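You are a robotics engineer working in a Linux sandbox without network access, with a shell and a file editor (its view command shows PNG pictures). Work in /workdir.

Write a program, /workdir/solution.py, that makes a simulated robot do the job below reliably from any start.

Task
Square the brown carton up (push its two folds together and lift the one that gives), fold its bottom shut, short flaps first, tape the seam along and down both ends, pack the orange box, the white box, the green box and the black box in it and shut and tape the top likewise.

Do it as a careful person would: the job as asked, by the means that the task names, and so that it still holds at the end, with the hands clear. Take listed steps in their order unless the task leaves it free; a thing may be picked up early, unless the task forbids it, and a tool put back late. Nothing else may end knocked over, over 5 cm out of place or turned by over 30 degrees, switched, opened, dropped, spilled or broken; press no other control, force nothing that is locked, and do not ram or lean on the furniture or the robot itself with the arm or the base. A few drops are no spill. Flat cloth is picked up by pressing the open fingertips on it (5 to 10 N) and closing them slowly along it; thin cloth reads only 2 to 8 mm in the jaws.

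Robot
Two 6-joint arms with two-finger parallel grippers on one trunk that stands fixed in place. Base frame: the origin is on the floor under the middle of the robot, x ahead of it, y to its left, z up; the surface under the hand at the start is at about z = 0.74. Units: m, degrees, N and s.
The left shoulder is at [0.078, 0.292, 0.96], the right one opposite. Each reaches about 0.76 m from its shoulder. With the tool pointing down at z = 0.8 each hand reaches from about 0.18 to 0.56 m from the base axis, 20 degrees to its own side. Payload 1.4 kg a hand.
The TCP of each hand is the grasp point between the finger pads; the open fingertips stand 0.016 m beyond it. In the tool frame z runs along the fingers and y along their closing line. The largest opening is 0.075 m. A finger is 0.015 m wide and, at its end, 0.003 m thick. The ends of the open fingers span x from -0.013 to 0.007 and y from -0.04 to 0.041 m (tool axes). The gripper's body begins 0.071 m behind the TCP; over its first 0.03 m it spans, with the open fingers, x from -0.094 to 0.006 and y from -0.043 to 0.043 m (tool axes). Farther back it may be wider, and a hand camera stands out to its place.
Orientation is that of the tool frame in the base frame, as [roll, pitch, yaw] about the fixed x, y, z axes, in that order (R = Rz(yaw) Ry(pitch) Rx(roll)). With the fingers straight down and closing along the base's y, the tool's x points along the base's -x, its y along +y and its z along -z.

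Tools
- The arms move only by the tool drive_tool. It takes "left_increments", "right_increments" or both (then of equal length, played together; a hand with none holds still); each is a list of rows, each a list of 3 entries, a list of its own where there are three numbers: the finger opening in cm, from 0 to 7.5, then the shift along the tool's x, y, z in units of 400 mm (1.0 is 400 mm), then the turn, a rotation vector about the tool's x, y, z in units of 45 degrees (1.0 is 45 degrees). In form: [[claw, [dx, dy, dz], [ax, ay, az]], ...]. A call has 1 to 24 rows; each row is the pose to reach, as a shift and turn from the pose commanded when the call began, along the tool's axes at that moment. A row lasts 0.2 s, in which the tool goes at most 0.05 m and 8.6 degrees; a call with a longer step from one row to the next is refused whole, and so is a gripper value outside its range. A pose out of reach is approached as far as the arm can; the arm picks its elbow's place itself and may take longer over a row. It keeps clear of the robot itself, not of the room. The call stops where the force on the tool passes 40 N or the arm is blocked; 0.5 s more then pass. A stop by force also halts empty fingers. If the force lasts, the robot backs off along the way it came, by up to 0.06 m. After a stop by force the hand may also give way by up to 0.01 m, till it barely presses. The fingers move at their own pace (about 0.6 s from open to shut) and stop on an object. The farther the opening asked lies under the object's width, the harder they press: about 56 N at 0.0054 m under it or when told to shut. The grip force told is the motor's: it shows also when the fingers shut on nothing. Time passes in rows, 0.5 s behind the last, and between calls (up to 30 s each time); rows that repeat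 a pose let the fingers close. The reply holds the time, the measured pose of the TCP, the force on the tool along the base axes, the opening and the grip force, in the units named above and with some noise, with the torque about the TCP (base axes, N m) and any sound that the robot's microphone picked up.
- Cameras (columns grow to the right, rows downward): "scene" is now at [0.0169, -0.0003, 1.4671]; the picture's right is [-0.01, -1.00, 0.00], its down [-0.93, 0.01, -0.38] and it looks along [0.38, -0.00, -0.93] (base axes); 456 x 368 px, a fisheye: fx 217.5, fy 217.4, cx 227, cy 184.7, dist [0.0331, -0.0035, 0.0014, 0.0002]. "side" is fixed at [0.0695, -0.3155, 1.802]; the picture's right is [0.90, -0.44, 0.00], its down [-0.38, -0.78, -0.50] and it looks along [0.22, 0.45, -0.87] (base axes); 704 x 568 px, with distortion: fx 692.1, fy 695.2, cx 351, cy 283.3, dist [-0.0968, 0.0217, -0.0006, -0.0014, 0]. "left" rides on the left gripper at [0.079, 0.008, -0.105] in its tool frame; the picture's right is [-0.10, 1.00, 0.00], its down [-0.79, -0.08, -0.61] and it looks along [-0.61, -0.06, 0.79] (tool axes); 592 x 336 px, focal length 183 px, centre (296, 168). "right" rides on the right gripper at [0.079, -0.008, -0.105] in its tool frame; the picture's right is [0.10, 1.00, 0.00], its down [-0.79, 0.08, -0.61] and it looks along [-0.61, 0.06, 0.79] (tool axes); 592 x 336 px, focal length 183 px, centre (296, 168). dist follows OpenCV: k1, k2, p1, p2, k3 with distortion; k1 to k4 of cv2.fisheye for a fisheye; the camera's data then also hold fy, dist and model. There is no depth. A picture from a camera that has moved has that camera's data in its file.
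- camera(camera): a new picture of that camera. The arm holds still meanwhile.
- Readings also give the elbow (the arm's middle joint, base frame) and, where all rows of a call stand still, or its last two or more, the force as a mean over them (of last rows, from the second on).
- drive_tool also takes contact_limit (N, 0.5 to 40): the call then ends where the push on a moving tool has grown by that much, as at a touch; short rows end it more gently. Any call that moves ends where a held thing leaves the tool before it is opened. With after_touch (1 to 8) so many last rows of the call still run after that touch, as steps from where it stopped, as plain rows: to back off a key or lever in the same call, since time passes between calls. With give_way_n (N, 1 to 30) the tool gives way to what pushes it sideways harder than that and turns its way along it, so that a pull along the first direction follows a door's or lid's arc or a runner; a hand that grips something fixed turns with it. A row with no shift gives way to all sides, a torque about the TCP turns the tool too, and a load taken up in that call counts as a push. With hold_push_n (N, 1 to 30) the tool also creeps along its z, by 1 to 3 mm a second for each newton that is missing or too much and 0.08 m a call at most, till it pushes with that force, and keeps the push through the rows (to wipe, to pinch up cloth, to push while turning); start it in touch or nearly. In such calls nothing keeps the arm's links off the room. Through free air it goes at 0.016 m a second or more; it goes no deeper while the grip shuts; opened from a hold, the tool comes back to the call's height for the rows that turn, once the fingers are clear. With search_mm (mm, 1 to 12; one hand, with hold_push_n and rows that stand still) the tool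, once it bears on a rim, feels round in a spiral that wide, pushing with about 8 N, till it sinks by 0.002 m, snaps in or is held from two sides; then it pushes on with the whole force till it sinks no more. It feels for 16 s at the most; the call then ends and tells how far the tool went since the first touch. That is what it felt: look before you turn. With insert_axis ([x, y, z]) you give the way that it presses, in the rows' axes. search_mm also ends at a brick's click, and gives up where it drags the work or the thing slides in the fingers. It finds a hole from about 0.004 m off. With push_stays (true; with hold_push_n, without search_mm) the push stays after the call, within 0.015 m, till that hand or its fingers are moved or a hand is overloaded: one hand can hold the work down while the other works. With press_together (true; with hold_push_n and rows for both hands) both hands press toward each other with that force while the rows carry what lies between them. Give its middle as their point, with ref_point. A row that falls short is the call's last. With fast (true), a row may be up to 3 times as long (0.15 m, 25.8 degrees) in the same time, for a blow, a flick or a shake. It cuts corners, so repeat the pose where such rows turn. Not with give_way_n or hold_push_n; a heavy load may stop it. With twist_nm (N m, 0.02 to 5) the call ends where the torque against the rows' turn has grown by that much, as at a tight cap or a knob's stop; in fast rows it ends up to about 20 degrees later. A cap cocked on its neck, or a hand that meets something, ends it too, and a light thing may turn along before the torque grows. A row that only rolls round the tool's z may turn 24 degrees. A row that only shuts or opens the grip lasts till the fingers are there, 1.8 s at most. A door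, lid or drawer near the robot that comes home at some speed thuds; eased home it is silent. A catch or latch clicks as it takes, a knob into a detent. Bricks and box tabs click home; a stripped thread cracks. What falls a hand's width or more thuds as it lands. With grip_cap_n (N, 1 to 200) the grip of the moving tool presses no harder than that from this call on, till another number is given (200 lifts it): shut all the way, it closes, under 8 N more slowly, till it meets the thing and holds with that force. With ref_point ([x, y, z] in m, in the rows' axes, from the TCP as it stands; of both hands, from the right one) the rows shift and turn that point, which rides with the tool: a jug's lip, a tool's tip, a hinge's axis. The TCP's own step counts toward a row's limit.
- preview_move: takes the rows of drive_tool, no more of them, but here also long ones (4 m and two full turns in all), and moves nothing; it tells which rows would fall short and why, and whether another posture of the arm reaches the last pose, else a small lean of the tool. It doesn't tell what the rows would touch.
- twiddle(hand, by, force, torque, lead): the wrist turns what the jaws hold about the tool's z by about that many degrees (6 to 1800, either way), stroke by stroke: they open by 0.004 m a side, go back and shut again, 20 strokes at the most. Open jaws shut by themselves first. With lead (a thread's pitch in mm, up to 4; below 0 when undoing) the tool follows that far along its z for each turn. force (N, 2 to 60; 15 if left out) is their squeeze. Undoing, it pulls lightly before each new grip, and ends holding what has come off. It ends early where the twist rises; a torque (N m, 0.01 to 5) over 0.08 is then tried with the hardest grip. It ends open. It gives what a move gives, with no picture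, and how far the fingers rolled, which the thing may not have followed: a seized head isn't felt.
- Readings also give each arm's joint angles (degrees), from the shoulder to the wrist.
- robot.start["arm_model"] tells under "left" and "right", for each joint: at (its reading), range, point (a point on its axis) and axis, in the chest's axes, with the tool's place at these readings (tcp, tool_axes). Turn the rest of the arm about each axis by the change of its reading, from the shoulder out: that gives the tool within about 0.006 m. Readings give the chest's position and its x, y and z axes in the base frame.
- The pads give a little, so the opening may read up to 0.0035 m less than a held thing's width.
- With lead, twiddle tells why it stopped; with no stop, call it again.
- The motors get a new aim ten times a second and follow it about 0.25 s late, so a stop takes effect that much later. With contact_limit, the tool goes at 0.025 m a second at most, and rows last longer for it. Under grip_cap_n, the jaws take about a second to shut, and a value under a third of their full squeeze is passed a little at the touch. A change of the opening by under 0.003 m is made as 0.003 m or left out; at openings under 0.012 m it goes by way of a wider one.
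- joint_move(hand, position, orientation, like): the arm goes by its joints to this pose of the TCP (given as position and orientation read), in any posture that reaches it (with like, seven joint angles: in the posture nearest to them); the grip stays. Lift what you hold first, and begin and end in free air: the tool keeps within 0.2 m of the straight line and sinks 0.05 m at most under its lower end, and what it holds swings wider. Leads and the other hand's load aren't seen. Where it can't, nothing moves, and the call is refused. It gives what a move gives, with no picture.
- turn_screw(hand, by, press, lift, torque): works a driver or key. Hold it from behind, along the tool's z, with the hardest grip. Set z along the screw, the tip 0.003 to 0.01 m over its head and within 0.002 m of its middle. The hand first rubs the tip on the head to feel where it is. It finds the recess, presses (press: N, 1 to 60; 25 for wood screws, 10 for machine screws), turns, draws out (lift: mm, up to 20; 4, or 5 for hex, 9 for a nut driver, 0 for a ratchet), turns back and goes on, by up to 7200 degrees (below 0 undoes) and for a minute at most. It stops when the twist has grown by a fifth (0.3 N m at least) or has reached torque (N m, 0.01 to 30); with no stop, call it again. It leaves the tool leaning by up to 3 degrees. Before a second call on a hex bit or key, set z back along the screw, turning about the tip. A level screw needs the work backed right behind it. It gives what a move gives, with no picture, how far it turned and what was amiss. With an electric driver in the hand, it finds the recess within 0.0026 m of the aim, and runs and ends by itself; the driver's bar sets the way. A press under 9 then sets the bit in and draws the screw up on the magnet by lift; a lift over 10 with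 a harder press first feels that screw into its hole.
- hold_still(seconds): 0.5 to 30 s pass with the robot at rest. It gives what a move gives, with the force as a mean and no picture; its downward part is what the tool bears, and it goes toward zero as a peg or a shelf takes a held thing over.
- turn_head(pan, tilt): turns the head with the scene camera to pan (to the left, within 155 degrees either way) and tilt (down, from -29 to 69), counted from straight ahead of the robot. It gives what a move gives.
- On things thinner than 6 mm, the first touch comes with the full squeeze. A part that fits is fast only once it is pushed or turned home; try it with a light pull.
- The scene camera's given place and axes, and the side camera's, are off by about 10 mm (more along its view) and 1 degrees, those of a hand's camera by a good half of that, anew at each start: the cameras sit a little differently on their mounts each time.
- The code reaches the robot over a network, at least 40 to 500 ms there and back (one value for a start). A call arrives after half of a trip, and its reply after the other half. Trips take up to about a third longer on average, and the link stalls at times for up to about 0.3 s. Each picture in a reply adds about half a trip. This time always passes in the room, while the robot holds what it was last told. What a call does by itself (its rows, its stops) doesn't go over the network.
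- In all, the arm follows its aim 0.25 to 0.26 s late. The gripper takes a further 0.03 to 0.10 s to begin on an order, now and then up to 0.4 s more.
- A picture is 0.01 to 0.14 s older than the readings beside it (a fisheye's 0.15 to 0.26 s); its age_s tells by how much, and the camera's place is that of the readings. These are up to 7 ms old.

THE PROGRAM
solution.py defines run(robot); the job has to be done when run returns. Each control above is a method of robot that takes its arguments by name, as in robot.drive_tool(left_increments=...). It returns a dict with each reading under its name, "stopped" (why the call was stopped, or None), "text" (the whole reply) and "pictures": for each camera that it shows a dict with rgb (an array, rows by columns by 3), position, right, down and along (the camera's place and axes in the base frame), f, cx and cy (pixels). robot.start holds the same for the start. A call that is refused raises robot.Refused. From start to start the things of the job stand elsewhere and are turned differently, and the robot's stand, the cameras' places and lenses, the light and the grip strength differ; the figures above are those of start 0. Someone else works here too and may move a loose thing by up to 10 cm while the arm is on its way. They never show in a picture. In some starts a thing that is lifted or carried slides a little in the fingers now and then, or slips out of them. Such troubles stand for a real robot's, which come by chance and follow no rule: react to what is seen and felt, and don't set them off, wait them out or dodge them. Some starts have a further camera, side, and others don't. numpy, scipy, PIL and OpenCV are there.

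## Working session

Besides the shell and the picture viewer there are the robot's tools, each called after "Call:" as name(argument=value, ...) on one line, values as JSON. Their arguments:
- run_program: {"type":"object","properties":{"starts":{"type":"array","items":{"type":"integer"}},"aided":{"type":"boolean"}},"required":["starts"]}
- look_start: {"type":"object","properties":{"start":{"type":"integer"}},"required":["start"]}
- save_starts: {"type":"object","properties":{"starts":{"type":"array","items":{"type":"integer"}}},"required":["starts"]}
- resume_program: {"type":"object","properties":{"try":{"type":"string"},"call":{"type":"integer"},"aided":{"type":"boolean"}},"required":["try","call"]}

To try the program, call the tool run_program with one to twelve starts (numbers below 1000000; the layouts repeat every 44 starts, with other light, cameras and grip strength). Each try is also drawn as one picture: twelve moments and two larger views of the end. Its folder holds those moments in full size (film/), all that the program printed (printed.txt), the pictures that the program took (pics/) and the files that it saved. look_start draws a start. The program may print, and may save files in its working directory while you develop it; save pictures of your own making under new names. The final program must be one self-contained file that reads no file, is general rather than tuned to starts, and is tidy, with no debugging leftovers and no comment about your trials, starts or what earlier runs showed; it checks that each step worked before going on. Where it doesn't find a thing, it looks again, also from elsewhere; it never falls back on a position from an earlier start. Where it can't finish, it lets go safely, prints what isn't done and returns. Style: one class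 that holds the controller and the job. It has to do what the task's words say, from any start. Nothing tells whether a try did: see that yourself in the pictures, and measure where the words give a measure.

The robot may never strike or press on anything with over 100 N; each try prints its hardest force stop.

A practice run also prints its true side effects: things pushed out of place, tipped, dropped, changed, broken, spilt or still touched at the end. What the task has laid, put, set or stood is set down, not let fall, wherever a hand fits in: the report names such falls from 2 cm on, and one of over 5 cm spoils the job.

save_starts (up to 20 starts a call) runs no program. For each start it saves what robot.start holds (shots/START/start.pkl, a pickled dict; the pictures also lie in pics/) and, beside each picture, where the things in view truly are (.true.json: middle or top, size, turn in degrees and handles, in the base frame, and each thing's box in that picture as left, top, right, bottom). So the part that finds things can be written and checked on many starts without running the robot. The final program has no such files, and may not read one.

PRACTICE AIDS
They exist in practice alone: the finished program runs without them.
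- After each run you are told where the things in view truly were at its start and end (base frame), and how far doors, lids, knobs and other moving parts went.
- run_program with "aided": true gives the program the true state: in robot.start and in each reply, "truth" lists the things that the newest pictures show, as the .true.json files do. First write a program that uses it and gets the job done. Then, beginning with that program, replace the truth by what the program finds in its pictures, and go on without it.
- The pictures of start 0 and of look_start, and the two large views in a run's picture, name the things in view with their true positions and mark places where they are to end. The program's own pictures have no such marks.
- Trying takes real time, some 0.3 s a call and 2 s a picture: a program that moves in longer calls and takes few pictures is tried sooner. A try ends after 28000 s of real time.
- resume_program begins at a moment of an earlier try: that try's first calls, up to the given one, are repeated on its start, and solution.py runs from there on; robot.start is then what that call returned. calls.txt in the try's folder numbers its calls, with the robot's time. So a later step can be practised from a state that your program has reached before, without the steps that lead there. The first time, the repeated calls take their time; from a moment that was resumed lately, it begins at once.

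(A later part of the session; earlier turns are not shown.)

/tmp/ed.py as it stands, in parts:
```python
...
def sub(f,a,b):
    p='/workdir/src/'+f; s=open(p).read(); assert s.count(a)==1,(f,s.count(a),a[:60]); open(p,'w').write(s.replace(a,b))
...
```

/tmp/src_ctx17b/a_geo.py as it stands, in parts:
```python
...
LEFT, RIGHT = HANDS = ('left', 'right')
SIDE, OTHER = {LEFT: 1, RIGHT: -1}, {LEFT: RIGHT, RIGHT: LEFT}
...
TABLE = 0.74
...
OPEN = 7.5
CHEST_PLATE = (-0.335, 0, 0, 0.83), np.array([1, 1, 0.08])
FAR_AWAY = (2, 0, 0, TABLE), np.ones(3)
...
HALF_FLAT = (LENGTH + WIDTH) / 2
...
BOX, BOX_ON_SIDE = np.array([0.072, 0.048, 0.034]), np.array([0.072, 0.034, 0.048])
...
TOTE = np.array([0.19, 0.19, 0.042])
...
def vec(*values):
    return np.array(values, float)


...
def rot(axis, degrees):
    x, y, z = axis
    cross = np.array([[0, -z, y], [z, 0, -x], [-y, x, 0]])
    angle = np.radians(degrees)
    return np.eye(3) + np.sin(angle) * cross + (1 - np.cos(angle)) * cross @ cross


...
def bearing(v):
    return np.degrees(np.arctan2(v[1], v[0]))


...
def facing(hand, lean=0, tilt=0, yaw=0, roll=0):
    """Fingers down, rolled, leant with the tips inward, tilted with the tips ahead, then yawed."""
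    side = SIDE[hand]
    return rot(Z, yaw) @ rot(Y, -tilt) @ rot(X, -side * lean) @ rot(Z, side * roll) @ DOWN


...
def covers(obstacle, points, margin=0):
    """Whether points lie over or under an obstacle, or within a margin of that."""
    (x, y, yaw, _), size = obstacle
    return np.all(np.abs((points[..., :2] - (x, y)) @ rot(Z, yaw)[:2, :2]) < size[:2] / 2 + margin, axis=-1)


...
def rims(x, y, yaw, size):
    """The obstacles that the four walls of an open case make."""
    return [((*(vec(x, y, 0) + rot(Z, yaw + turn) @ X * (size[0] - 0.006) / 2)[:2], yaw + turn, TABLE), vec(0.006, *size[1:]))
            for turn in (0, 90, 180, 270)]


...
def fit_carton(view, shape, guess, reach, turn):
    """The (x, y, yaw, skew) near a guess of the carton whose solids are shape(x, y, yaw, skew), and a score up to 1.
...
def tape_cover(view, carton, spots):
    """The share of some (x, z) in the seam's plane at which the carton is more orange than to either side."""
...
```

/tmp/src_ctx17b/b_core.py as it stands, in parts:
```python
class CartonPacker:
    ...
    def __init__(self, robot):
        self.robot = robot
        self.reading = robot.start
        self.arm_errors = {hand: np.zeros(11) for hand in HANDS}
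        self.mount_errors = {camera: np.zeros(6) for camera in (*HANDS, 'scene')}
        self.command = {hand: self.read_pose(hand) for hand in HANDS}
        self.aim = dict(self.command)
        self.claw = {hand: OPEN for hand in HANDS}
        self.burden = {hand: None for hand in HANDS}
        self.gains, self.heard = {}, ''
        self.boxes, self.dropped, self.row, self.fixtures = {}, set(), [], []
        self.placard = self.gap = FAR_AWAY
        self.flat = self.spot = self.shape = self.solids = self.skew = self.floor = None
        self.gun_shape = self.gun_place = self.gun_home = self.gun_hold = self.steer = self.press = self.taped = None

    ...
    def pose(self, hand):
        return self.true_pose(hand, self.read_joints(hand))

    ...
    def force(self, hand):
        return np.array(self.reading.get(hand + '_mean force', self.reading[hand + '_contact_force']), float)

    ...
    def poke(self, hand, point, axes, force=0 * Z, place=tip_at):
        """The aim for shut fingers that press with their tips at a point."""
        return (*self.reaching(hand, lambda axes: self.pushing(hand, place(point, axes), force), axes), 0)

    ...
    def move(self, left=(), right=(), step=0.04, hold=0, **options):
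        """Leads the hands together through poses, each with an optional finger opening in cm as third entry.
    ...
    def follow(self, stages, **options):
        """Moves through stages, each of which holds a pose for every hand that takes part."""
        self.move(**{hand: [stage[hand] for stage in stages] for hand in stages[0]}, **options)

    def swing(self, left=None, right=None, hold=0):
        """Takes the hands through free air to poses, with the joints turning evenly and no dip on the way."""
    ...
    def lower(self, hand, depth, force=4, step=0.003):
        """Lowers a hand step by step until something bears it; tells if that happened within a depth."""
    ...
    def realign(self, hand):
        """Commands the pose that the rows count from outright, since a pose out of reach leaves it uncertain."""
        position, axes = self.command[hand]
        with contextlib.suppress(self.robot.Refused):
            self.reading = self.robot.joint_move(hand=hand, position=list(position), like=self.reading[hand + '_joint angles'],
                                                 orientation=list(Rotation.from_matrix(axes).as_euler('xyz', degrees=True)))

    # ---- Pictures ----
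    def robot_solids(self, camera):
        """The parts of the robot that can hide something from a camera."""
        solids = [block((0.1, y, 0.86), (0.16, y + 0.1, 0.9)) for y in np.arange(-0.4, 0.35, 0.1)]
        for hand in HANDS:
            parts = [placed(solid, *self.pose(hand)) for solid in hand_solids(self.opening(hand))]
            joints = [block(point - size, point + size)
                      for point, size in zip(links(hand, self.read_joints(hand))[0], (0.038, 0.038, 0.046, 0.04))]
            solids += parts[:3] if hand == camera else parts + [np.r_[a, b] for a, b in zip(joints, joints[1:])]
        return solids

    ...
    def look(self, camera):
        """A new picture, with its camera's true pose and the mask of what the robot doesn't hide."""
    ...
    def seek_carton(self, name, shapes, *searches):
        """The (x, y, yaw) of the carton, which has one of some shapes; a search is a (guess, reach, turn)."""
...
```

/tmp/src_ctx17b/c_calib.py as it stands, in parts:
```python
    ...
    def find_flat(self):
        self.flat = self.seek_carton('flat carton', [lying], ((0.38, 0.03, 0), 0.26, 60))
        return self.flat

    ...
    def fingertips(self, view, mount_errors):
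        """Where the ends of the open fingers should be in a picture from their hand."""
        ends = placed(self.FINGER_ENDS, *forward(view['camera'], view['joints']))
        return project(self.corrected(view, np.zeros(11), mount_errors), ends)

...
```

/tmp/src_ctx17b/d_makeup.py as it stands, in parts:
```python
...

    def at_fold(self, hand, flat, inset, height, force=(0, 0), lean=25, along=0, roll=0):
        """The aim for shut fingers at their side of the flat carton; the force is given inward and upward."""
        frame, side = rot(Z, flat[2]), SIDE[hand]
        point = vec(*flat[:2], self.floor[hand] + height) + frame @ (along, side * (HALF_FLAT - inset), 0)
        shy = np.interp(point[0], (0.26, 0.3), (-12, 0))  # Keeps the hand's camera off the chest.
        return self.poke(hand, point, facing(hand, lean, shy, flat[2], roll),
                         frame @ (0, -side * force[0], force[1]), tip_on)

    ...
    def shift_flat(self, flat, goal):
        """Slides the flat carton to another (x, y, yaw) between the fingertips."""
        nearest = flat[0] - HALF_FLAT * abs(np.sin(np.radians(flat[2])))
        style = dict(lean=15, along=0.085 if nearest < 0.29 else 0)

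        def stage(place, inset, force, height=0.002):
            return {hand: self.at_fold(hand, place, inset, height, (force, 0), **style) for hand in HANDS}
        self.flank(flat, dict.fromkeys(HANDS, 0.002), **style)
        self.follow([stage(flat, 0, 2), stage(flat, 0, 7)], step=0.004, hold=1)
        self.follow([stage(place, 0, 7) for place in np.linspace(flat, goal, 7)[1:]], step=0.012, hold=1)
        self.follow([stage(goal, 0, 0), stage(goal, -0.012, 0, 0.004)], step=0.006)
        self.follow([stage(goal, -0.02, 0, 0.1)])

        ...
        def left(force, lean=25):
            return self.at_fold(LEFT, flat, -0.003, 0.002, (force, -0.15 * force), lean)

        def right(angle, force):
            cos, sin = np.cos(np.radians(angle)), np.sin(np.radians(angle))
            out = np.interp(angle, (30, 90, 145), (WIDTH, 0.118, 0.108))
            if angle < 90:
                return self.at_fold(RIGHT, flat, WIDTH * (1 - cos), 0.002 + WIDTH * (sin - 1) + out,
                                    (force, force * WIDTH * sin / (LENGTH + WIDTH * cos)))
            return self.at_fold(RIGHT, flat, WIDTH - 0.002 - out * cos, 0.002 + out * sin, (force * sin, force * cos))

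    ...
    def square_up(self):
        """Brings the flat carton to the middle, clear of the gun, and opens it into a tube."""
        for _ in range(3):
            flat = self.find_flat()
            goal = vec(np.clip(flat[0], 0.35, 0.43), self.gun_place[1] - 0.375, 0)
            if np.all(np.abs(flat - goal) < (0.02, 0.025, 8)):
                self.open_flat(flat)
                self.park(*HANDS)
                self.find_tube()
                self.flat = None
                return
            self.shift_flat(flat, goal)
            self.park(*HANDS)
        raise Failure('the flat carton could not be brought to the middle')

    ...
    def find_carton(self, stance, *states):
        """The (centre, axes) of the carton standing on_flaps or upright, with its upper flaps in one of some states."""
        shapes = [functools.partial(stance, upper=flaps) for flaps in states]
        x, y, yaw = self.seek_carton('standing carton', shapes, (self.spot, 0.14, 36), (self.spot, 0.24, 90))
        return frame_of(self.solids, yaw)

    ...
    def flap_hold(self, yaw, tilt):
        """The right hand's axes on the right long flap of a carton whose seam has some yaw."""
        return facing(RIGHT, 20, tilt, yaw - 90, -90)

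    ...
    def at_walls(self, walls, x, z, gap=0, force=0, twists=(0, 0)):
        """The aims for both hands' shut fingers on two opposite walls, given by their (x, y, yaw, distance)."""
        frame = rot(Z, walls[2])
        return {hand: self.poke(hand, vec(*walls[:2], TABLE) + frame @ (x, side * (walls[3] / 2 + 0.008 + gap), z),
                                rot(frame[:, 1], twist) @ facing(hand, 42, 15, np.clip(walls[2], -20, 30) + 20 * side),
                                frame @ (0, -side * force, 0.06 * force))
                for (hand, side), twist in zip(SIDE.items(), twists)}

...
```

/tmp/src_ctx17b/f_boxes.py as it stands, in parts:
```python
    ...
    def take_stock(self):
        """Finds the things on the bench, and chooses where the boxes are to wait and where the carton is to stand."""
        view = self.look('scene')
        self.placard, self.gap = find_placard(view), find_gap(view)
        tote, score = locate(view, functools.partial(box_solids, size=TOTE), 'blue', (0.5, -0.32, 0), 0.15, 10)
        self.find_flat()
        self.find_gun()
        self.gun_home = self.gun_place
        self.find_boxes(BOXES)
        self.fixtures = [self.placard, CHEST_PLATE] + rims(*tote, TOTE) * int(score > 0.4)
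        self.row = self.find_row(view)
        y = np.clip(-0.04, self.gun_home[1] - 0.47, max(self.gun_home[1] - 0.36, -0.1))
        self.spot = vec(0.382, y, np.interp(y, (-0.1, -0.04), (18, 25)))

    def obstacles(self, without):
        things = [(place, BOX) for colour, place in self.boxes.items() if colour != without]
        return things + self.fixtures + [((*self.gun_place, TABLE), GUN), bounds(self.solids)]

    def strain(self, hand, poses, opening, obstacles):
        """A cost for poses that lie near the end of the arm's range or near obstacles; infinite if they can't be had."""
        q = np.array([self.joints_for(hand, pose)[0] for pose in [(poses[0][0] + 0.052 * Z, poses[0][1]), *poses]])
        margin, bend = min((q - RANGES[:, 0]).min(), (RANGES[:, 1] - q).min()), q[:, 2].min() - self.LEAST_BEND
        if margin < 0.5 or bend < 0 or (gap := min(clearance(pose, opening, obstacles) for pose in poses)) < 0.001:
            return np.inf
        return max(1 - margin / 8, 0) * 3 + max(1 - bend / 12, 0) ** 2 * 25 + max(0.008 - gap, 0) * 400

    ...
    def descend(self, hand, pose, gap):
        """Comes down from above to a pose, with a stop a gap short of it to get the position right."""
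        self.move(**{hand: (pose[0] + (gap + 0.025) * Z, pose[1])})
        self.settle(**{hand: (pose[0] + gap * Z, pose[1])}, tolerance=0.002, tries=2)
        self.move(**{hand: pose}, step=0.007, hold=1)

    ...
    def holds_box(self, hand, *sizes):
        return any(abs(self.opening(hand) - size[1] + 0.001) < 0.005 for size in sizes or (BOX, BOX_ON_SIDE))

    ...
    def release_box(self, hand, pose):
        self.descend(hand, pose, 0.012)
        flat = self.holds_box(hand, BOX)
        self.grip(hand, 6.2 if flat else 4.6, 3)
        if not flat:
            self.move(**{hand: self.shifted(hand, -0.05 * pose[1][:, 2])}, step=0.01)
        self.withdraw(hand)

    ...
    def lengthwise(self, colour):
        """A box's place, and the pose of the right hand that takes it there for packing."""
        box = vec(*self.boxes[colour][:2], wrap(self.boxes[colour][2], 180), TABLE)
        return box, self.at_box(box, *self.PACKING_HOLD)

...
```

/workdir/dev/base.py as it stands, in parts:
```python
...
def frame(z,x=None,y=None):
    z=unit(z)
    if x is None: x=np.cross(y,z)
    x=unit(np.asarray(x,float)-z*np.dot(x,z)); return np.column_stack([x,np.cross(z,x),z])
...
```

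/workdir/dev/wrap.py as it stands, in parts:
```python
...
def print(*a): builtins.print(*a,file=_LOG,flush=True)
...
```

```bash
cd /workdir; cat > /tmp/e.py <<'E'
exec(open('/workdir/dev/ed.py').read())
sub('d_makeup.py','''        """Slides the flat carton to another (x, y, yaw) between the fingertips."""
        nearest = flat[0] - HALF_FLAT * abs(np.sin(np.radians(flat[2])))
        style = dict(lean=15, along=0.085 if nearest < 0.29 else 0)
''','''        """Slides the flat carton to another (x, y, yaw) between the fingertips.

        One that lies close to the chest is taken by its far end, and kept farther from the tote.
        """
        close = float(flat[0] - HALF_FLAT * abs(np.sin(np.radians(flat[2]))) < 0.29)
        style, goal = dict(lean=15, along=0.085 * close), goal + 0.045 * close * Y
''')
sub('d_makeup.py','''        """Brings the flat carton to the middle, clear of the gun, and opens it into a tube."""
        for _ in range(3):
            flat = self.find_flat()
            goal = vec(np.clip(flat[0], 0.35, 0.43), self.gun_place[1] - 0.375, 0)
''','''        """Brings the flat carton to the middle, clear of the gun and the tote, and opens it into a tube."""
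        for _ in range(4):
            flat = self.find_flat()
            goal = vec(np.clip(min(flat[0], self.tote[0] - 0.15), 0.35, 0.43), self.gun_place[1] - 0.375, 0)
''')
sub('d_makeup.py','lean=25, along=0, roll=0):','lean=25, along=0):')
sub('d_makeup.py','''        return self.poke(hand, point, facing(hand, lean, shy, flat[2], roll),
                         frame @ (0, -side * force[0], force[1]), tip_on)''','''        return self.poke(hand, point, facing(hand, lean, shy, flat[2]), frame @ (0, -side * force[0], force[1]), tip_on)''')
sub('f_boxes.py','''        self.fixtures = [self.placard, CHEST_PLATE] + rims(*tote, TOTE) * int(score > 0.4)
''','''        self.tote = tote if score > 0.4 else FAR_AWAY[0][:3]
        self.fixtures = [self.placard, CHEST_PLATE, *rims(*self.tote, TOTE)]
''')
sub('f_boxes.py','''        self.descend(hand, pose, 0.012)
        flat = self.holds_box(hand, BOX)
''','''        self.descend(hand, (pose[0] + 0.009 * Z, pose[1]), 0.003)
        self.lower(hand, 0.012, 5)
        flat = self.holds_box(hand, BOX)
''')
sub('b_core.py','self.flat = self.spot = self.shape','self.tote = self.flat = self.spot = self.shape')
E
python3 /tmp/e.py; grep -n "def rims" -A8 src/a_geo.py; grep -n "def facing" -A6 src/a_geo.py; cat src/*.py > /tmp/final.py; python3 -m pyflakes /tmp/final.py 2>&1 | head; awk 'length>125' /tmp/final.py | wc -l; awk '{ if (length>m) m=length } END {print m, NR}' /tmp/final.py; cat dev/mk2.sh; cat dev/wrap.py
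```

```text
269:def rims(x, y, yaw, size):
270-    """The obstacles that the four walls of an open case make."""
271-    return [((*(vec(x, y, 0) + rot(Z, yaw + turn) @ X * (size[0] - 0.006) / 2)[:2], yaw + turn, TABLE), vec(0.006, *size[1:]))
272-            for turn in (0, 90, 180, 270)]
273-
274-
275-def box_solids(x, y, yaw, base=TABLE, size=BOX):
276-    """A box's top face and the whole box."""
277-    return [placed(block(size * (-0.5, -0.5, low), size * (0.5, 0.5, 1)), vec(x, y, base), rot(Z, yaw)) for low in (1, 0)]
108:def facing(hand, lean=0, tilt=0, yaw=0, roll=0):
109-    """Fingers down, rolled, leant with the tips inward, tilted with the tips ahead, then yawed."""
110-    side = SIDE[hand]
111-    return rot(Z, yaw) @ rot(Y, -tilt) @ rot(X, -side * lean) @ rot(Z, side * roll) @ DOWN
112-
113-
114-def tip_at(point, axes):
python3.13: No module named pyflakes
9
137 1962
#!/bin/bash
# usage: mk2.sh [run/start call|mark]... < body (defines main(b))
cd /workdir
python3 - "$@" > /tmp/res.py <<'P'
import sys,pickle,base64,glob,json
R=[]
for r,c in zip(sys.argv[1::2],sys.argv[2::2]):
    a=r.split("/"); d=glob.glob("/workdir/runs/%03d_start%s"%(int(a[0]),a[1] if len(a)>1 else "*"))[0]; f=open(d+'/states.pkl','rb'); got=None
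    try:
        while True:
            x=pickle.load(f)
            if str(x['n'])==c or x['step']==c: got=x
    except EOFError: pass
    t=[x['r'].get('clock') for x in map(json.loads,open(d+'/calls.jsonl')) if x['n']==got['n']][0]
    R.append((t,base64.b64encode(pickle.dumps(got)).decode())); print('resume',d.split('/')[-1],'call',got['n'],t,file=sys.stderr)
print('RESUMES=%r'%R)
P
cat /tmp/res.py src/[a-y]_*.py dev/wrap.py - > solution.py
python3 -m py_compile solution.py
# ---- dev wrapper ----
import builtins,pickle,base64,json,time,traceback
np.set_printoptions(precision=4,suppress=True,linewidth=220)
_LOG=open('log.txt','w')
def print(*a): builtins.print(*a,file=_LOG,flush=True)
RESUME=None
V=vec; _S=[]
def _logged(name,fmt):
    f=globals()[name]
    def g(*a,**k):
        r=f(*a,**k); t=fmt(r,*a,**k)
        if t: print('  ',t)
        return r
    globals()[name]=g
_logged('fit_carton',lambda r,v,sh,*a:'carton %s %.2f %s'%(r[0].round(3),r[1],getattr(sh,'keywords','')))
_logged('tape_cover',lambda r,*a:'cover %.2f'%r)
_logged('fit_outline',lambda r,b,x0,sp,c,*a:'calib %s'%r[1].sum(0) if len(x0)>9 else 'confirm %s %s'%((r[0]*(1000,1000,1)).round(),r[1][0]) if b.__name__=='moved' else 'gunfit %s %s'%(r[0].round(3),r[1][0]) if c=='red' else '')
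class Proxy:
    def __init__(p,robot):
        p.robot=robot; p.n=RESUME['n'] if RESUME else 0; p.f=open('states.pkl','wb'); p.Refused=robot.Refused; p.start=robot.start
        p.truth={}; p.note(robot.start); p.owner=None; p.j=open('calls.jsonl','w')
        if 'left_position' not in p.start: p.start=robot.hold_still(seconds=0.5); p.n+=1; p.note(p.start)
    def note(p,r):
        if r.get('truth'): p.truth={t['name']:t for t in r['truth']}
    def dump(p,step=None):
        pickle.dump({'n':p.n,'step':step,'vars':{k:(v.__name__ if callable(v) else v) for k,v in vars(p.owner).items() if k not in('robot','reading','views','shape')}},p.f); p.f.flush()
    def __getattr__(p,name):
        def call(**kw):
            p.n+=1
            r=getattr(p.robot,name)(**kw); p.note(r)
            p.j.write(json.dumps({'n':p.n,'name':name,'r':{k:v for k,v in r.items() if k not in('pictures','text')}},default=str)+'\n'); p.j.flush()
            if r.get('stopped'): print('#%d STOPPED'%p.n,r['stopped'][:110])
            for k in r:
                if 'out of reach' in k or (k=='heard' and set(r[k].split(', '))-{'rip','snap'}): print('#%d'%p.n,k[:25],str(r[k])[:150])
            return r
        return call
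class Dev(CartonPacker):
    def __init__(s,robot):
        super().__init__(Proxy(robot)); s.robot.owner=s; s.views=[]; s.trace=[]; s.done=0; _S.append(s)
        if RESUME: vars(s).update({k:globals()[v] if k in('taped','gun_shape') and v else v for k,v in RESUME['vars'].items()}); s.row=[next((b for b in s.boxes.values() if np.array_equal(b,r)),r) for r in s.row]
    def T(s,name): return s.robot.truth.get(name)
    def mark(s,name):
        s.robot.dump(name); print('== MARK',name,'call',s.robot.n,'t=%.0f'%s.reading['clock'])
    def steps(s):
        def wrap_(i,name,f):
            def g():
                try: f()
                except Exception as e:
                    s.flush(); print('#%d FAILED'%s.robot.n,name,'|',str(e)[:90],'|','<'.join(x.name for x in traceback.extract_tb(e.__traceback__)[:0:-1])); s.show(); s.robot.dump('fail'); raise
                s.done=i+1; s.mark(name)
            return g
        names='calibrated stock lined squared stood bottom tape1 over orange white green black top tape2 home'.split()
        all_=[(n,wrap_(i,n,f)) for i,(n,(_,f)) in enumerate(zip(names,super().steps()))]
        return all_[s.done:names.index(globals().get('LAST','home'))+1]
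    def play(s,rows,**kw):
        for h in rows:
            bad=min(min(*(q-RANGES[:,0]),*(RANGES[:,1]-q)) for q,c in rows[h])
            if bad<-1: print('!! joint limit',h,round(bad,1),[q.round() for q,c in rows[h] if min(*(q-RANGES[:,0]),*(RANGES[:,1]-q))==bad][0],'<'.join(x.name for x in traceback.extract_stack()[-2:-5:-1]))
        try: super().play(rows,**kw)
        finally: s.robot.dump()
    def look(s,c):
        if c=='side':
            try: s.robot.camera(camera=c); s.robot.dump()
            except s.robot.Refused: pass
            return
        v=super().look(c); s.robot.dump()
        s.views.append(dict(v,rgb=v['rgb'].astype(np.uint8),n=s.robot.n,truth=dict(s.robot.truth),why=[x.name for x in traceback.extract_stack()[-8:-1]])); return v
    def draw(s,carton,*a,**k):
        try: return super().draw(carton,*a,**k)
        finally: h=str(s.reading.get('heard')); s.trace.append('%d,%d,%d/%d,%d'%(*(s.roller(carton)*1000).round(),*(s.force(LEFT)@carton[1]).round()[::2])+'*'*('rip' in h)+'!'*('snap' in h))
    def flush(s):
        if s.trace: print('   tape',' '.join(s.trace)); s.trace=[]
    def cut_tape(s,c): s.trace.append('press %.1f'%s.press); s.flush(); s.mark('down'); n=s.robot.n; super().cut_tape(c); print('   cut',s.robot.n-n-2,s.heard)
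    def start_tape(s,c): s.gun_show(); s.mark('held'); super().start_tape(c)
    def plan_shift(s,goal):
        r=super().plan_shift(goal); print('   shift',s.gun_place.round(3),'->',goal.round(3),'cost %.2f'%r[0],'hold',[i for i,h in enumerate(s.SHIFTING_HOLDS) if h is r[1]],len(r[2])); return r
    def pick_box(s,c,h,box,*hold): r=super().pick_box(c,h,box,*hold); print('   pick',c,h,np.round(hold,3),s.opening(h),r); return r
    def nudge_box(s,h,p): print('   SWEEP' if len(p)==6 else '   turn',h); super().nudge_box(h,p)
    def bring_back(s,*a): print('   BRING BACK'); super().bring_back(*a)
    def right_gun(s): print('   RIGHT GUN'); super().right_gun(); s.mark('righted')
    def see_slip(s,v): s.gun_show(); r=super().see_slip(v); print("   slip",(r*(1000,1000,1)).round(1)); return r
    def stow_box(s,carton,b): super().stow_box(carton,b); b[2] or s.inside(carton)
    def push_home(s,carton,*a): s.inside(carton); super().push_home(carton,*a); s.inside(carton)
    def inside(s,carton):
        c,F=carton
        if s.robot.truth: s.look(RIGHT); print('   in carton',*[(n,(((V(*t['centre'])-c*(1,1,0))@F-(0,0,0.757))*1000).round().astype(int).tolist(),round(wrap(t['yaw']-bearing(F[:,1]),180)),t['tilt']) for n in BOXES if (t:=s.T(n+' box')) and t['centre'][1]>-0.2])
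    def push_long_flap(s,*a): super().push_long_flap(*a); s.show('long')
    def bear_down(s,h,*a): r=super().bear_down(h,*a); print('   bear',h,round(r*1000,1),s.force(h).round()); return r
    def push_short_flaps(s,*a): super().push_short_flaps(*a); s.show('short',())
    def gun_show(s,h=LEFT):
        g=s.T('red tape gun'); p,R=s.pose(h); G=R@s.gun_hold[1].T; p=p-G@s.gun_hold[0]
        if g: print('   gun',h,((V(*g['centre'])-p)@G*1000).round(),((V(*g['handles'][0])-p)@G*1000+(93,17,0)).round() if 'handles' in g else '')
    def find_box(s,c,v,*a):
        r=super().find_box(c,v,*a); t=s.box_show(c,v,r,1) if r is not None else 'unseen %s %s'%(c,v['camera'])
        if t: print('  ',t)
        return r
    def box_show(s,c,v,p,sc):
        t=s.T(c+' box')
        if t:
            e=V(*(p[:2]-t['centre'][:2])*1000,wrap(p[2]-t['yaw'],180))
            if np.abs(e).max()>9 or sc<0.55: return 'see %s %s %s %.2f %s'%(c,v['camera'],e.round(),sc,'tilt %s'%t['tilt'] if t['tilt'] else '')
        elif sc<0.55: return 'see %s %s %s %.2f'%(c,v['camera'],p.round(3),sc)
    def show(s,t='',hands=HANDS):
        c=s.T('brown carton') or {}
        if c or hands: print('#%d'%s.robot.n,t,*[f"{h[0]}{s.tip(h).round(3)} F{s.force(h).round()}" for h in hands],' '.join(sorted(f"{x['name'][13:].replace(' flap','').replace(' bottom','B').replace(' top','T')}={x['now']:.0f}" for x in s.robot.truth.values() if 'now' in x and abs(x['now'])>2 and 'left wall' not in x['name'] and 'back wall' not in x['name'])),c.get('centre',''),c.get('yaw',''),c.get('tilt',''))
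def main(b): b.run()
def run(robot):
    global RESUME
    for t,x in RESUMES:
        if abs(robot.start.get('clock',-9)-t)<0.3: RESUME=pickle.loads(base64.b64decode(x))
    assert RESUME or robot.start.get('clock',9)<1, robot.start.get('clock')
    b=Dev(robot)
    try: main(b)
    except BaseException: print(traceback.format_exc()[-900:])
    finally:
        b.robot.dump('end'); pickle.dump(b.views,open('views.pkl','wb'))
```

```bash
cd /workdir; awk 'length>124 {print FILENAME":"FNR": "$0}' src/*.py; python3 - <<'E'
import ast,re,collections
src=open('/tmp/final.py').read(); t=ast.parse(src)
names=[n.name for n in ast.walk(t) if isinstance(n,(ast.FunctionDef,ast.ClassDef))]
for n in t.body:
    if isinstance(n,ast.Assign):
        names+=[x.id for tg in n.targets for x in ast.walk(tg) if isinstance(x,ast.Name)]
    if isinstance(n,(ast.Import,ast.ImportFrom)): names+=[(a.asname or a.name) for a in n.names]
print([n for n in set(names) if len(re.findall(r'\b'+n+r'\b',src))<2])
# unused params / locals
for f in ast.walk(t):
    if isinstance(f,ast.FunctionDef):
        used={x.id for x in ast.walk(f) if isinstance(x,ast.Name) and isinstance(x.ctx,ast.Load)}
        st={x.id for x in ast.walk(f) if isinstance(x,ast.Name) and isinstance(x.ctx,ast.Store)}|{a.arg for a in f.args.args}
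        u=st-used-{'_','self'}
        if u: print(f.name,u)
E
sed -n 1,16p src/a_geo.py
```

```text
src/a_geo.py:271:     return [((*(vec(x, y, 0) + rot(Z, yaw + turn) @ X * (size[0] - 0.006) / 2)[:2], yaw + turn, TABLE), vec(0.006, *size[1:]))
src/b_core.py:232:             self.reading = self.robot.joint_move(hand=hand, position=list(position), like=self.reading[hand + '_joint angles'],
src/b_core.py:280:                 self.swing(hold=2, **{hand: (vec(0.32, 0.2 * SIDE[hand], 1.01), facing(hand, 0, 16, -25 * SIDE[hand]), OPEN)})
src/d_makeup.py:70:         self.follow([{LEFT: left(force, lean), RIGHT: right(angle, force)} for angle, force, lean in arc], step=0.01, hold=1)
src/d_makeup.py:158:         self.move(right=[(start + (end - start) * share + height * Z, self.flap_hold(np.interp(turn, (0, 1), (yaw + 90, spot[2])), tilt))
src/d_makeup.py:192:             (place, score), (_, on_end_score) = (fit_carton(view, stance, self.spot, 0.18, 36) for stance in (upright, on_end))
src/d_makeup.py:209:             self.follow([self.at_walls(start, x + 0.02 * share, z + (radius + 0.035 - z) * share, force=5)], step=0.01, hold=1)
src/d_makeup.py:266:                                     facing(hand, 32, 12, bearing(-frame[:, 1]), -35 * (hand == RIGHT)), -0.5 * side * frame[:, 0],
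src/e_tape.py:260:             covers.append(tape_cover(self.look(hand), carton, [(SIDE[hand] * end, z) for z in np.linspace(0.036, 0.014, 8)]))
src/f_boxes.py:105:         for hand, sweep, tilt, beyond in itertools.product(hands, (10, 6), range(52, 68, 2), np.arange(0.02, -0.012, -0.006)):
src/f_boxes.py:321:             if colour in self.dropped or self.strain(RIGHT, self.lengthwise(colour)[1:], 0.066, self.obstacles(colour)) > 2.5:
['__init__']
find_carton {'y', 'x'}
"""Makes up a flat carton, tapes its bottom, packs four boxes and shuts and tapes its top.

Lengths are in metres and angles in degrees. A pose is a pair (position, rotation matrix) in the
base frame. A solid is the array of corners of a convex body.
"""
import contextlib
import functools
import itertools

import cv2
import numpy as np
from scipy.ndimage import gaussian_filter1d
from scipy.spatial.transform import Rotation
from scipy.stats import siegelslopes

LEFT, RIGHT = HANDS = ('left', 'right')
```

```bash
cd /workdir; cat > /tmp/e.py <<'E'
exec(open('/workdir/dev/ed.py').read())
sub('a_geo.py','''    return [((*(vec(x, y, 0) + rot(Z, yaw + turn) @ X * (size[0] - 0.006) / 2)[:2], yaw + turn, TABLE), vec(0.006, *size[1:]))
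            for turn in (0, 90, 180, 270)]''','''    return [((*(vec(x, y, 0) + rot(Z, way) @ X * (size[0] - 0.006) / 2)[:2], way, TABLE), vec(0.006, *size[1:]))
            for way in yaw + vec(0, 90, 180, 270)]''')
sub('b_core.py','''        position, axes = self.command[hand]
        with contextlib.suppress(self.robot.Refused):
            self.reading = self.robot.joint_move(hand=hand, position=list(position), like=self.reading[hand + '_joint angles'],
                                                 orientation=list(Rotation.from_matrix(axes).as_euler('xyz', degrees=True)))''','''        position, axes = self.command[hand]
        angles = Rotation.from_matrix(axes).as_euler('xyz', degrees=True)
        with contextlib.suppress(self.robot.Refused):
            self.reading = self.robot.joint_move(hand=hand, position=list(position), orientation=list(angles),
                                                 like=self.reading[hand + '_joint angles'])''')
sub('b_core.py','''        for hand in HANDS:
            if self.burden[hand] is None:
                self.swing(hold=2, **{hand: (vec(0.32, 0.2 * SIDE[hand], 1.01), facing(hand, 0, 16, -25 * SIDE[hand]), OPEN)})''','''        for hand, side in SIDE.items():
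            if self.burden[hand] is None:
                self.swing(hold=2, **{hand: (vec(0.32, 0.2 * side, 1.01), facing(hand, 0, 16, -25 * side), OPEN)})''')
sub('d_makeup.py','''        self.follow([{LEFT: left(force, lean), RIGHT: right(angle, force)} for angle, force, lean in arc], step=0.01, hold=1)''','''        self.follow([{LEFT: left(force, lean), RIGHT: right(angle, force)} for angle, force, lean in arc],
                    step=0.01, hold=1)''')
sub('d_makeup.py','''        self.move(right=[(start + (end - start) * share + height * Z, self.flap_hold(np.interp(turn, (0, 1), (yaw + 90, spot[2])), tilt))
                         for share, turn, height, tilt in way], step=0.02, hold=1)''','''        self.move(right=[(start + (end - start) * share + height * Z,
                          self.flap_hold(np.interp(turn, (0, 1), (yaw + 90, spot[2])), tilt))
                         for share, turn, height, tilt in way], step=0.02, hold=1)''')
sub('d_makeup.py','''            (place, score), (_, on_end_score) = (fit_carton(view, stance, self.spot, 0.18, 36) for stance in (upright, on_end))''','''            place, score = fit_carton(view, upright, self.spot, 0.18, 36)
            on_end_score = fit_carton(view, on_end, self.spot, 0.18, 36)[1]''')
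sub('d_makeup.py','''            self.follow([self.at_walls(start, x + 0.02 * share, z + (radius + 0.035 - z) * share, force=5)], step=0.01, hold=1)''','''            self.move(**self.at_walls(start, x + 0.02 * share, z + (radius + 0.035 - z) * share, force=5),
                      step=0.01, hold=1)''')
sub('d_makeup.py','''                                    facing(hand, 32, 12, bearing(-frame[:, 1]), -35 * (hand == RIGHT)), -0.5 * side * frame[:, 0],
                                    functools.partial(tip_on, normal=side * frame[:, 0])) for hand, side in SIDE.items()}''','''                                    facing(hand, 32, 12, bearing(-frame[:, 1]), -35 * (hand == RIGHT)),
                                    -0.5 * side * frame[:, 0], functools.partial(tip_on, normal=side * frame[:, 0]))
                    for hand, side in SIDE.items()}''')
sub('d_makeup.py','''        x, y, yaw = self.seek_carton('standing carton', shapes, (self.spot, 0.14, 36), (self.spot, 0.24, 90))''','''        yaw = self.seek_carton('standing carton', shapes, (self.spot, 0.14, 36), (self.spot, 0.24, 90))[2]''')
sub('e_tape.py','''        for hand in HANDS:
            covers.append(tape_cover(self.look(hand), carton, [(SIDE[hand] * end, z) for z in np.linspace(0.036, 0.014, 8)]))''','''        for hand, side in SIDE.items():
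            covers.append(tape_cover(self.look(hand), carton, [(side * end, z) for z in np.linspace(0.036, 0.014, 8)]))''')
sub('f_boxes.py','''        for hand, sweep, tilt, beyond in itertools.product(hands, (10, 6), range(52, 68, 2), np.arange(0.02, -0.012, -0.006)):''','''        for hand, sweep, tilt, beyond in itertools.product(hands, (10, 6), range(52, 68, 2),
                                                           np.arange(0.02, -0.012, -0.006)):''')
sub('f_boxes.py','''            if colour in self.dropped or self.strain(RIGHT, self.lengthwise(colour)[1:], 0.066, self.obstacles(colour)) > 2.5:''','''            strain = self.strain(RIGHT, self.lengthwise(colour)[1:], 0.066, self.obstacles(colour))
            if colour in self.dropped or strain > 2.5:''')
E
python3 /tmp/e.py; cat src/*.py > /tmp/final.py; python3 -m py_compile /tmp/final.py; awk '{ if (length>m) m=length } END {print m, NR}' /tmp/final.py; cp -r src /tmp/src_ctx18a; sed -n '/^def fit_carton/,/^def /p' src/a_geo.py | head -40
```

```text
124 1970
def fit_carton(view, shape, guess, reach, turn):
    """The (x, y, yaw, skew) near a guess of the carton whose solids are shape(x, y, yaw, skew), and a score up to 1.

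    The camera may be off along its line of sight by the view's doubt.
    """
    def build(x):
        return shape(*x[:4]), [dict(view, position=view['position'] + x[4] * view['axes'][:, 2])]
    rough, cover = search(view, shape, 'brown', guess, reach, guess[2] + np.arange(-turn, turn + 1, 3))
    x, [(points, matched)] = fit_outline(build, (*rough, 0, 0), (0.02, 0.02, 5, 4, view['doubt']), 'brown', (7, 5, 3, 2))
    return x[:4], matched / max(points, 20) * (cover > 0.5)


def tape_cover(view, carton, spots):
```

```bash
cd /workdir; cat src/*.py > solution.py; python3 -m py_compile solution.py; md5sum solution.py
```

```text
d3247263409697cd7c0b32520d0cb683  solution.py
```

Call:
run_program(starts=[2024,2025,2026,2027,2028,2029,2030,2031,2032,2033,2034,2035])

```text
start 2024: the program ran to its end; ended at 1375 s after 672 calls; force stops 1, the hardest at 45 N; side effects: none; picture: runs/094_start2024/film.png
truly, at the start (base frame, m): orange box middle [0.312, -0.105, 0.757], turned -161.0 degrees; brown carton inside top [0.213, 0.156, 0.808], turned -80.0 degrees; white box middle [0.494, 0.08, 0.757], turned -22.0 degrees; green box middle [0.468, -0.028, 0.757], turned 59.0 degrees; black box middle [0.493, 0.218, 0.757], turned -96.0 degrees; brown carton back wall middle [0.275, 0.036, 0.75], turned to 178.0 degrees (shut 90.0, open 0.0); brown carton back bottom flap middle [0.197, 0.022, 0.75], turned to 0.0 degrees (shut 90.0, open 0.0); brown carton back top flap middle [0.353, 0.049, 0.75], turned to 0.0 degrees (shut 90.0, open 0.0); brown carton left top flap middle [0.321, 0.206, 0.748], turned to 0.0 degrees (shut 90.0, open 0.0); red tape gun middle [0.367, 0.376, 0.769], turned 1.0 degrees; brown carton left wall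 middle [0.247, 0.193, 0.748], turned to 2.0 degrees (shut 90.0, open 0.0); brown carton front top flap middle [0.33, 0.177, 0.742], turned to 0.0 degrees (shut 90.0, open 0.0); brown carton front bottom flap middle [0.175, 0.15, 0.742], turned to 0.0 degrees (shut 90.0, open 0.0); brown carton left bottom flap middle [0.173, 0.18, 0.748], turned to 0.0 degrees (shut 90.0, open 0.0); white guide roller middle [0.355, 0.535, 0.762], turned -90.0 degrees; black guide roller middle [0.42, 0.535, 0.762], turned -90.0 degrees
truly, at the end (base frame, m): brown carton middle [0.353, 0.014, 0.787], turned 23.0 degrees; orange box middle [0.318, -0.08, 0.764], turned -70.0 degrees; white box middle [0.385, -0.057, 0.76], turned 112.0 degrees; green box middle [0.316, -0.082, 0.798], turned 113.0 degrees; black box middle [0.374, -0.058, 0.794], turned -68.0 degrees; roll hub middle [0.24, 0.555, 0.756], turned -90.0 degrees; white guide roller middle [0.355, 0.535, 0.762], turned -90.0 degrees; clamp disc middle [0.25, 0.695, 0.747], turned -90.0 degrees; black guide roller middle [0.42, 0.535, 0.762], turned -90.0 degrees; red tape gun middle [0.367, 0.377, 0.769], turned 3.0 degrees; guard film roll middle [0.24, 0.835, 0.755], turned -90.0 degrees; red end cap middle [0.49, 0.535, 0.747], turned 90.0 degrees
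truly, parts that move: brown carton back wall turns from 90 (shut) to 0 (open) degrees: 178 at the start, 45 to 178 on the way, 90.3 at the end; brown carton back bottom flap turns from 90 (shut) to 0 (open) degrees: 0 at the start, -30.4 to 90.8 on the way, 90 at the end; brown carton back top flap turns from 90 (shut) to 0 (open) degrees: 0 at the start, -1 to 88.5 on the way, 87.7 at the end; brown carton left top flap turns from 90 (shut) to 0 (open) degrees: 0 at the start, -0.4 to 104.6 on the way, 89.7 at the end; brown carton left wall turns from 90 (shut) to 0 (open) degrees: 2 at the start, 2 to 135.1 on the way, 89.7 at the end; brown carton front top flap turns from 90 (shut) to 0 (open) degrees: 0 at the start, 0 to 91.4 on the way, 90.1 at the end; brown carton front bottom flap turns from 90 (shut) to 0 (open) degrees: 0 at the start, -5.2 to 90.9 on the way, 90 at the end; brown carton left bottom flap turns from 90 (shut) to 0 (open) degrees: 0 at the start, 0 to 165.9 on the way, 89.7 at the end
The carton is packed, and shut and taped at both ends.

start 2025: the program ran to its end; ended at 1177 s after 708 calls; force stops 0; side effects: none; picture: runs/094_start2025/film.png
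truly, at the start (base frame, m): brown carton middle [0.332, 0.031, 0.742], turned -108.0 degrees; orange box middle [0.474, -0.158, 0.757], turned 171.0 degrees; brown carton inside top [0.294, 0.043, 0.808], turned -108.0 degrees; white box middle [0.522, -0.072, 0.757], turned 25.0 degrees; green box middle [0.589, 0.079, 0.757], turned -113.0 degrees; black box middle [0.509, 0.188, 0.757], turned -154.0 degrees; red tape gun middle [0.411, 0.339, 0.769], turned 12.0 degrees; brown carton left wall middle [0.341, 0.06, 0.748], turned to 2.0 degrees (shut 90.0, open 0.0); brown carton left bottom flap middle [0.269, 0.083, 0.748], turned to 0.0 degrees (shut 90.0, open 0.0); brown carton left top flap middle [0.412, 0.037, 0.748], turned to 0.0 degrees (shut 90.0, open 0.0); brown carton front bottom flap middle [0.257, 0.055, 0.742], turned to 0.0 degrees (shut 90.0, open 0.0); brown carton front top flap middle [0.407, 0.007, 0.742], turned to 0.0 degrees (shut 90.0, open 0.0); white guide roller middle [0.405, 0.485, 0.762], turned -90.0 degrees; black guide roller middle [0.47, 0.485, 0.762], turned -90.0 degrees; roll hub middle [0.29, 0.505, 0.756], turned -90.0 degrees; red end cap middle [0.54, 0.485, 0.747], turned 90.0 degrees
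truly, at the end (base frame, m): brown carton middle [0.347, 0.015, 0.787], turned 23.0 degrees; orange box middle [0.324, -0.081, 0.764], turned -65.0 degrees; brown carton inside top [0.373, -0.047, 0.748], turned 23.0 degrees; white box middle [0.384, -0.055, 0.762], turned 113.0 degrees; green box middle [0.315, -0.084, 0.798], turned -65.0 degrees; black box middle [0.373, -0.057, 0.795], turned -66.0 degrees; roll hub middle [0.29, 0.505, 0.756], turned -90.0 degrees; clamp disc middle [0.3, 0.645, 0.747], turned -90.0 degrees; white guide roller middle [0.405, 0.485, 0.762], turned -90.0 degrees; black guide roller middle [0.47, 0.485, 0.762], turned -90.0 degrees; red tape gun middle [0.411, 0.337, 0.769], turned 12.0 degrees; guard film roll middle [0.29, 0.785, 0.755], turned -90.0 degrees; red end cap middle [0.54, 0.485, 0.747], turned 90.0 degrees
truly, parts that move: brown carton left wall turns from 90 (shut) to 0 (open) degrees: 2 at the start, 2 to 135.1 on the way, 88.1 at the end; brown carton left bottom flap turns from 90 (shut) to 0 (open) degrees: 0 at the start, 0 to 166.3 on the way, 89.7 at the end; brown carton left top flap turns from 90 (shut) to 0 (open) degrees: 0 at the start, 0 to 104.3 on the way, 89.9 at the end; brown carton front bottom flap turns from 90 (shut) to 0 (open) degrees: 0 at the start, 0 to 90.7 on the way, 90 at the end; brown carton front top flap turns from 90 (shut) to 0 (open) degrees: 0 at the start, -0.2 to 91 on the way, 90.2 at the end; brown carton back wall turns from 90 (shut) to 0 (open) degrees: 178 at the start, 45 to 178 on the way, 91.9 at the end; brown carton back bottom flap turns from 90 (shut) to 0 (open) degrees: 0 at the start, -22.2 to 90.6 on the way, 90 at the end; brown carton back top flap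 turns from 90 (shut) to 0 (open) degrees: 0 at the start, -0.8 to 90.4 on the way, 90.3 at the end
The carton is packed, and shut and taped at both ends.

start 2026: the program ran to its end; ended at 1527 s after 765 calls; force stops 0; side effects: none; picture: runs/094_start2026/film.png
truly, at the start (base frame, m): brown carton middle [0.313, 0.199, 0.742], turned -83.0 degrees; orange box middle [0.466, -0.05, 0.757], turned 125.0 degrees; brown carton inside top [0.274, 0.194, 0.808], turned -83.0 degrees; white box middle [0.593, 0.025, 0.757], turned -21.0 degrees; green box middle [0.513, 0.125, 0.757], turned -16.0 degrees; black box middle [0.572, 0.213, 0.757], turned -100.0 degrees; brown carton left top flap middle [0.384, 0.238, 0.748], turned to 0.0 degrees (shut 90.0, open 0.0); brown carton left wall middle [0.31, 0.229, 0.748], turned to 2.0 degrees (shut 90.0, open 0.0); brown carton front top flap middle [0.392, 0.209, 0.742], turned to 0.0 degrees (shut 90.0, open 0.0); red tape gun middle [0.391, 0.434, 0.769], turned 12.0 degrees; brown carton left bottom flap middle [0.235, 0.22, 0.748], turned to 0.0 degrees (shut 90.0, open 0.0); brown carton front bottom flap middle [0.235, 0.189, 0.742], turned to 0.0 degrees (shut 90.0, open 0.0); brown carton back top flap middle [0.408, 0.08, 0.75], turned to 0.0 degrees (shut 90.0, open 0.0); brown carton back wall middle [0.329, 0.07, 0.75], turned to 178.0 degrees (shut 90.0, open 0.0); brown carton right top flap middle [0.408, 0.049, 0.744], turned to -0.0 degrees (shut 90.0, open 0.0); brown carton back bottom flap middle [0.251, 0.06, 0.75], turned to 0.0 degrees (shut 90.0, open 0.0)
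truly, at the end (base frame, m): brown carton middle [0.353, 0.03, 0.787], turned 26.0 degrees; orange box middle [0.335, -0.071, 0.764], turned -63.0 degrees; brown carton inside top [0.382, -0.03, 0.748], turned 26.0 degrees; white box middle [0.394, -0.036, 0.762], turned 116.0 degrees; green box middle [0.326, -0.073, 0.798], turned 117.0 degrees; black box middle [0.384, -0.041, 0.795], turned -64.0 degrees; roll hub middle [0.29, 0.605, 0.756], turned -90.0 degrees; white guide roller middle [0.405, 0.585, 0.762], turned -90.0 degrees; red tape gun middle [0.389, 0.435, 0.769], turned 14.0 degrees; clamp disc middle [0.3, 0.745, 0.747], turned -90.0 degrees; black guide roller middle [0.47, 0.585, 0.762], turned -90.0 degrees
truly, parts that move: brown carton left top flap turns from 90 (shut) to 0 (open) degrees: 0 at the start, 0 to 104.5 on the way, 89.7 at the end; brown carton left wall turns from 90 (shut) to 0 (open) degrees: 2 at the start, 2 to 135 on the way, 88.9 at the end; brown carton front top flap turns from 90 (shut) to 0 (open) degrees: 0 at the start, -1.1 to 91.2 on the way, 90.1 at the end; brown carton left bottom flap turns from 90 (shut) to 0 (open) degrees: 0 at the start, 0 to 167.7 on the way, 89.6 at the end; brown carton front bottom flap turns from 90 (shut) to 0 (open) degrees: 0 at the start, 0 to 90.8 on the way, 90 at the end; brown carton back top flap turns from 90 (shut) to 0 (open) degrees: 0 at the start, -1 to 90.4 on the way, 89.4 at the end; brown carton back wall turns from 90 (shut) to 0 (open) degrees: 178 at the start, 45 to 178 on the way, 91.1 at the end; brown carton right top flap turns from 90 (shut) to 0 (open) degrees: -0 at the start, -0 to 166.3 on the way, 98.7 at the end
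The carton is packed, and shut and taped at both ends.

start 2027: the program ran to its end; ended at 1389 s after 762 calls; force stops 0; side effects: none; picture: runs/094_start2027/film.png
truly, at the start (base frame, m): brown carton middle [0.413, 0.095, 0.742], turned -65.0 degrees; orange box middle [0.729, -0.091, 0.757], turned -178.0 degrees; brown carton inside top [0.378, 0.078, 0.808], turned -65.0 degrees; white box middle [0.713, -0.009, 0.757], turned -176.0 degrees; green box middle [0.571, 0.187, 0.757], turned 61.0 degrees; black box middle [0.714, 0.231, 0.757], turned 94.0 degrees; roll hub middle [0.39, 0.555, 0.756], turned -90.0 degrees; white guide roller middle [0.505, 0.535, 0.762], turned -90.0 degrees; clamp disc middle [0.4, 0.695, 0.747], turned -90.0 degrees; black guide roller middle [0.57, 0.535, 0.762], turned -90.0 degrees; red tape gun middle [0.544, 0.373, 0.769], turned 7.0 degrees; guard film roll middle [0.39, 0.835, 0.755], turned -90.0 degrees; brown carton right bottom flap middle [0.414, -0.081, 0.744], turned to -0.0 degrees (shut 90.0, open 0.0)
truly, at the end (base frame, m): brown carton middle [0.348, 0.013, 0.787], turned 23.0 degrees; orange box middle [0.323, -0.081, 0.764], turned -64.0 degrees; brown carton inside top [0.375, -0.048, 0.748], turned 23.0 degrees; white box middle [0.386, -0.055, 0.762], turned -67.0 degrees; green box middle [0.316, -0.082, 0.798], turned 116.0 degrees; black box middle [0.375, -0.056, 0.796], turned -67.0 degrees; roll hub middle [0.39, 0.555, 0.756], turned -90.0 degrees; clamp disc middle [0.4, 0.695, 0.747], turned -90.0 degrees; white guide roller middle [0.505, 0.535, 0.762], turned -90.0 degrees
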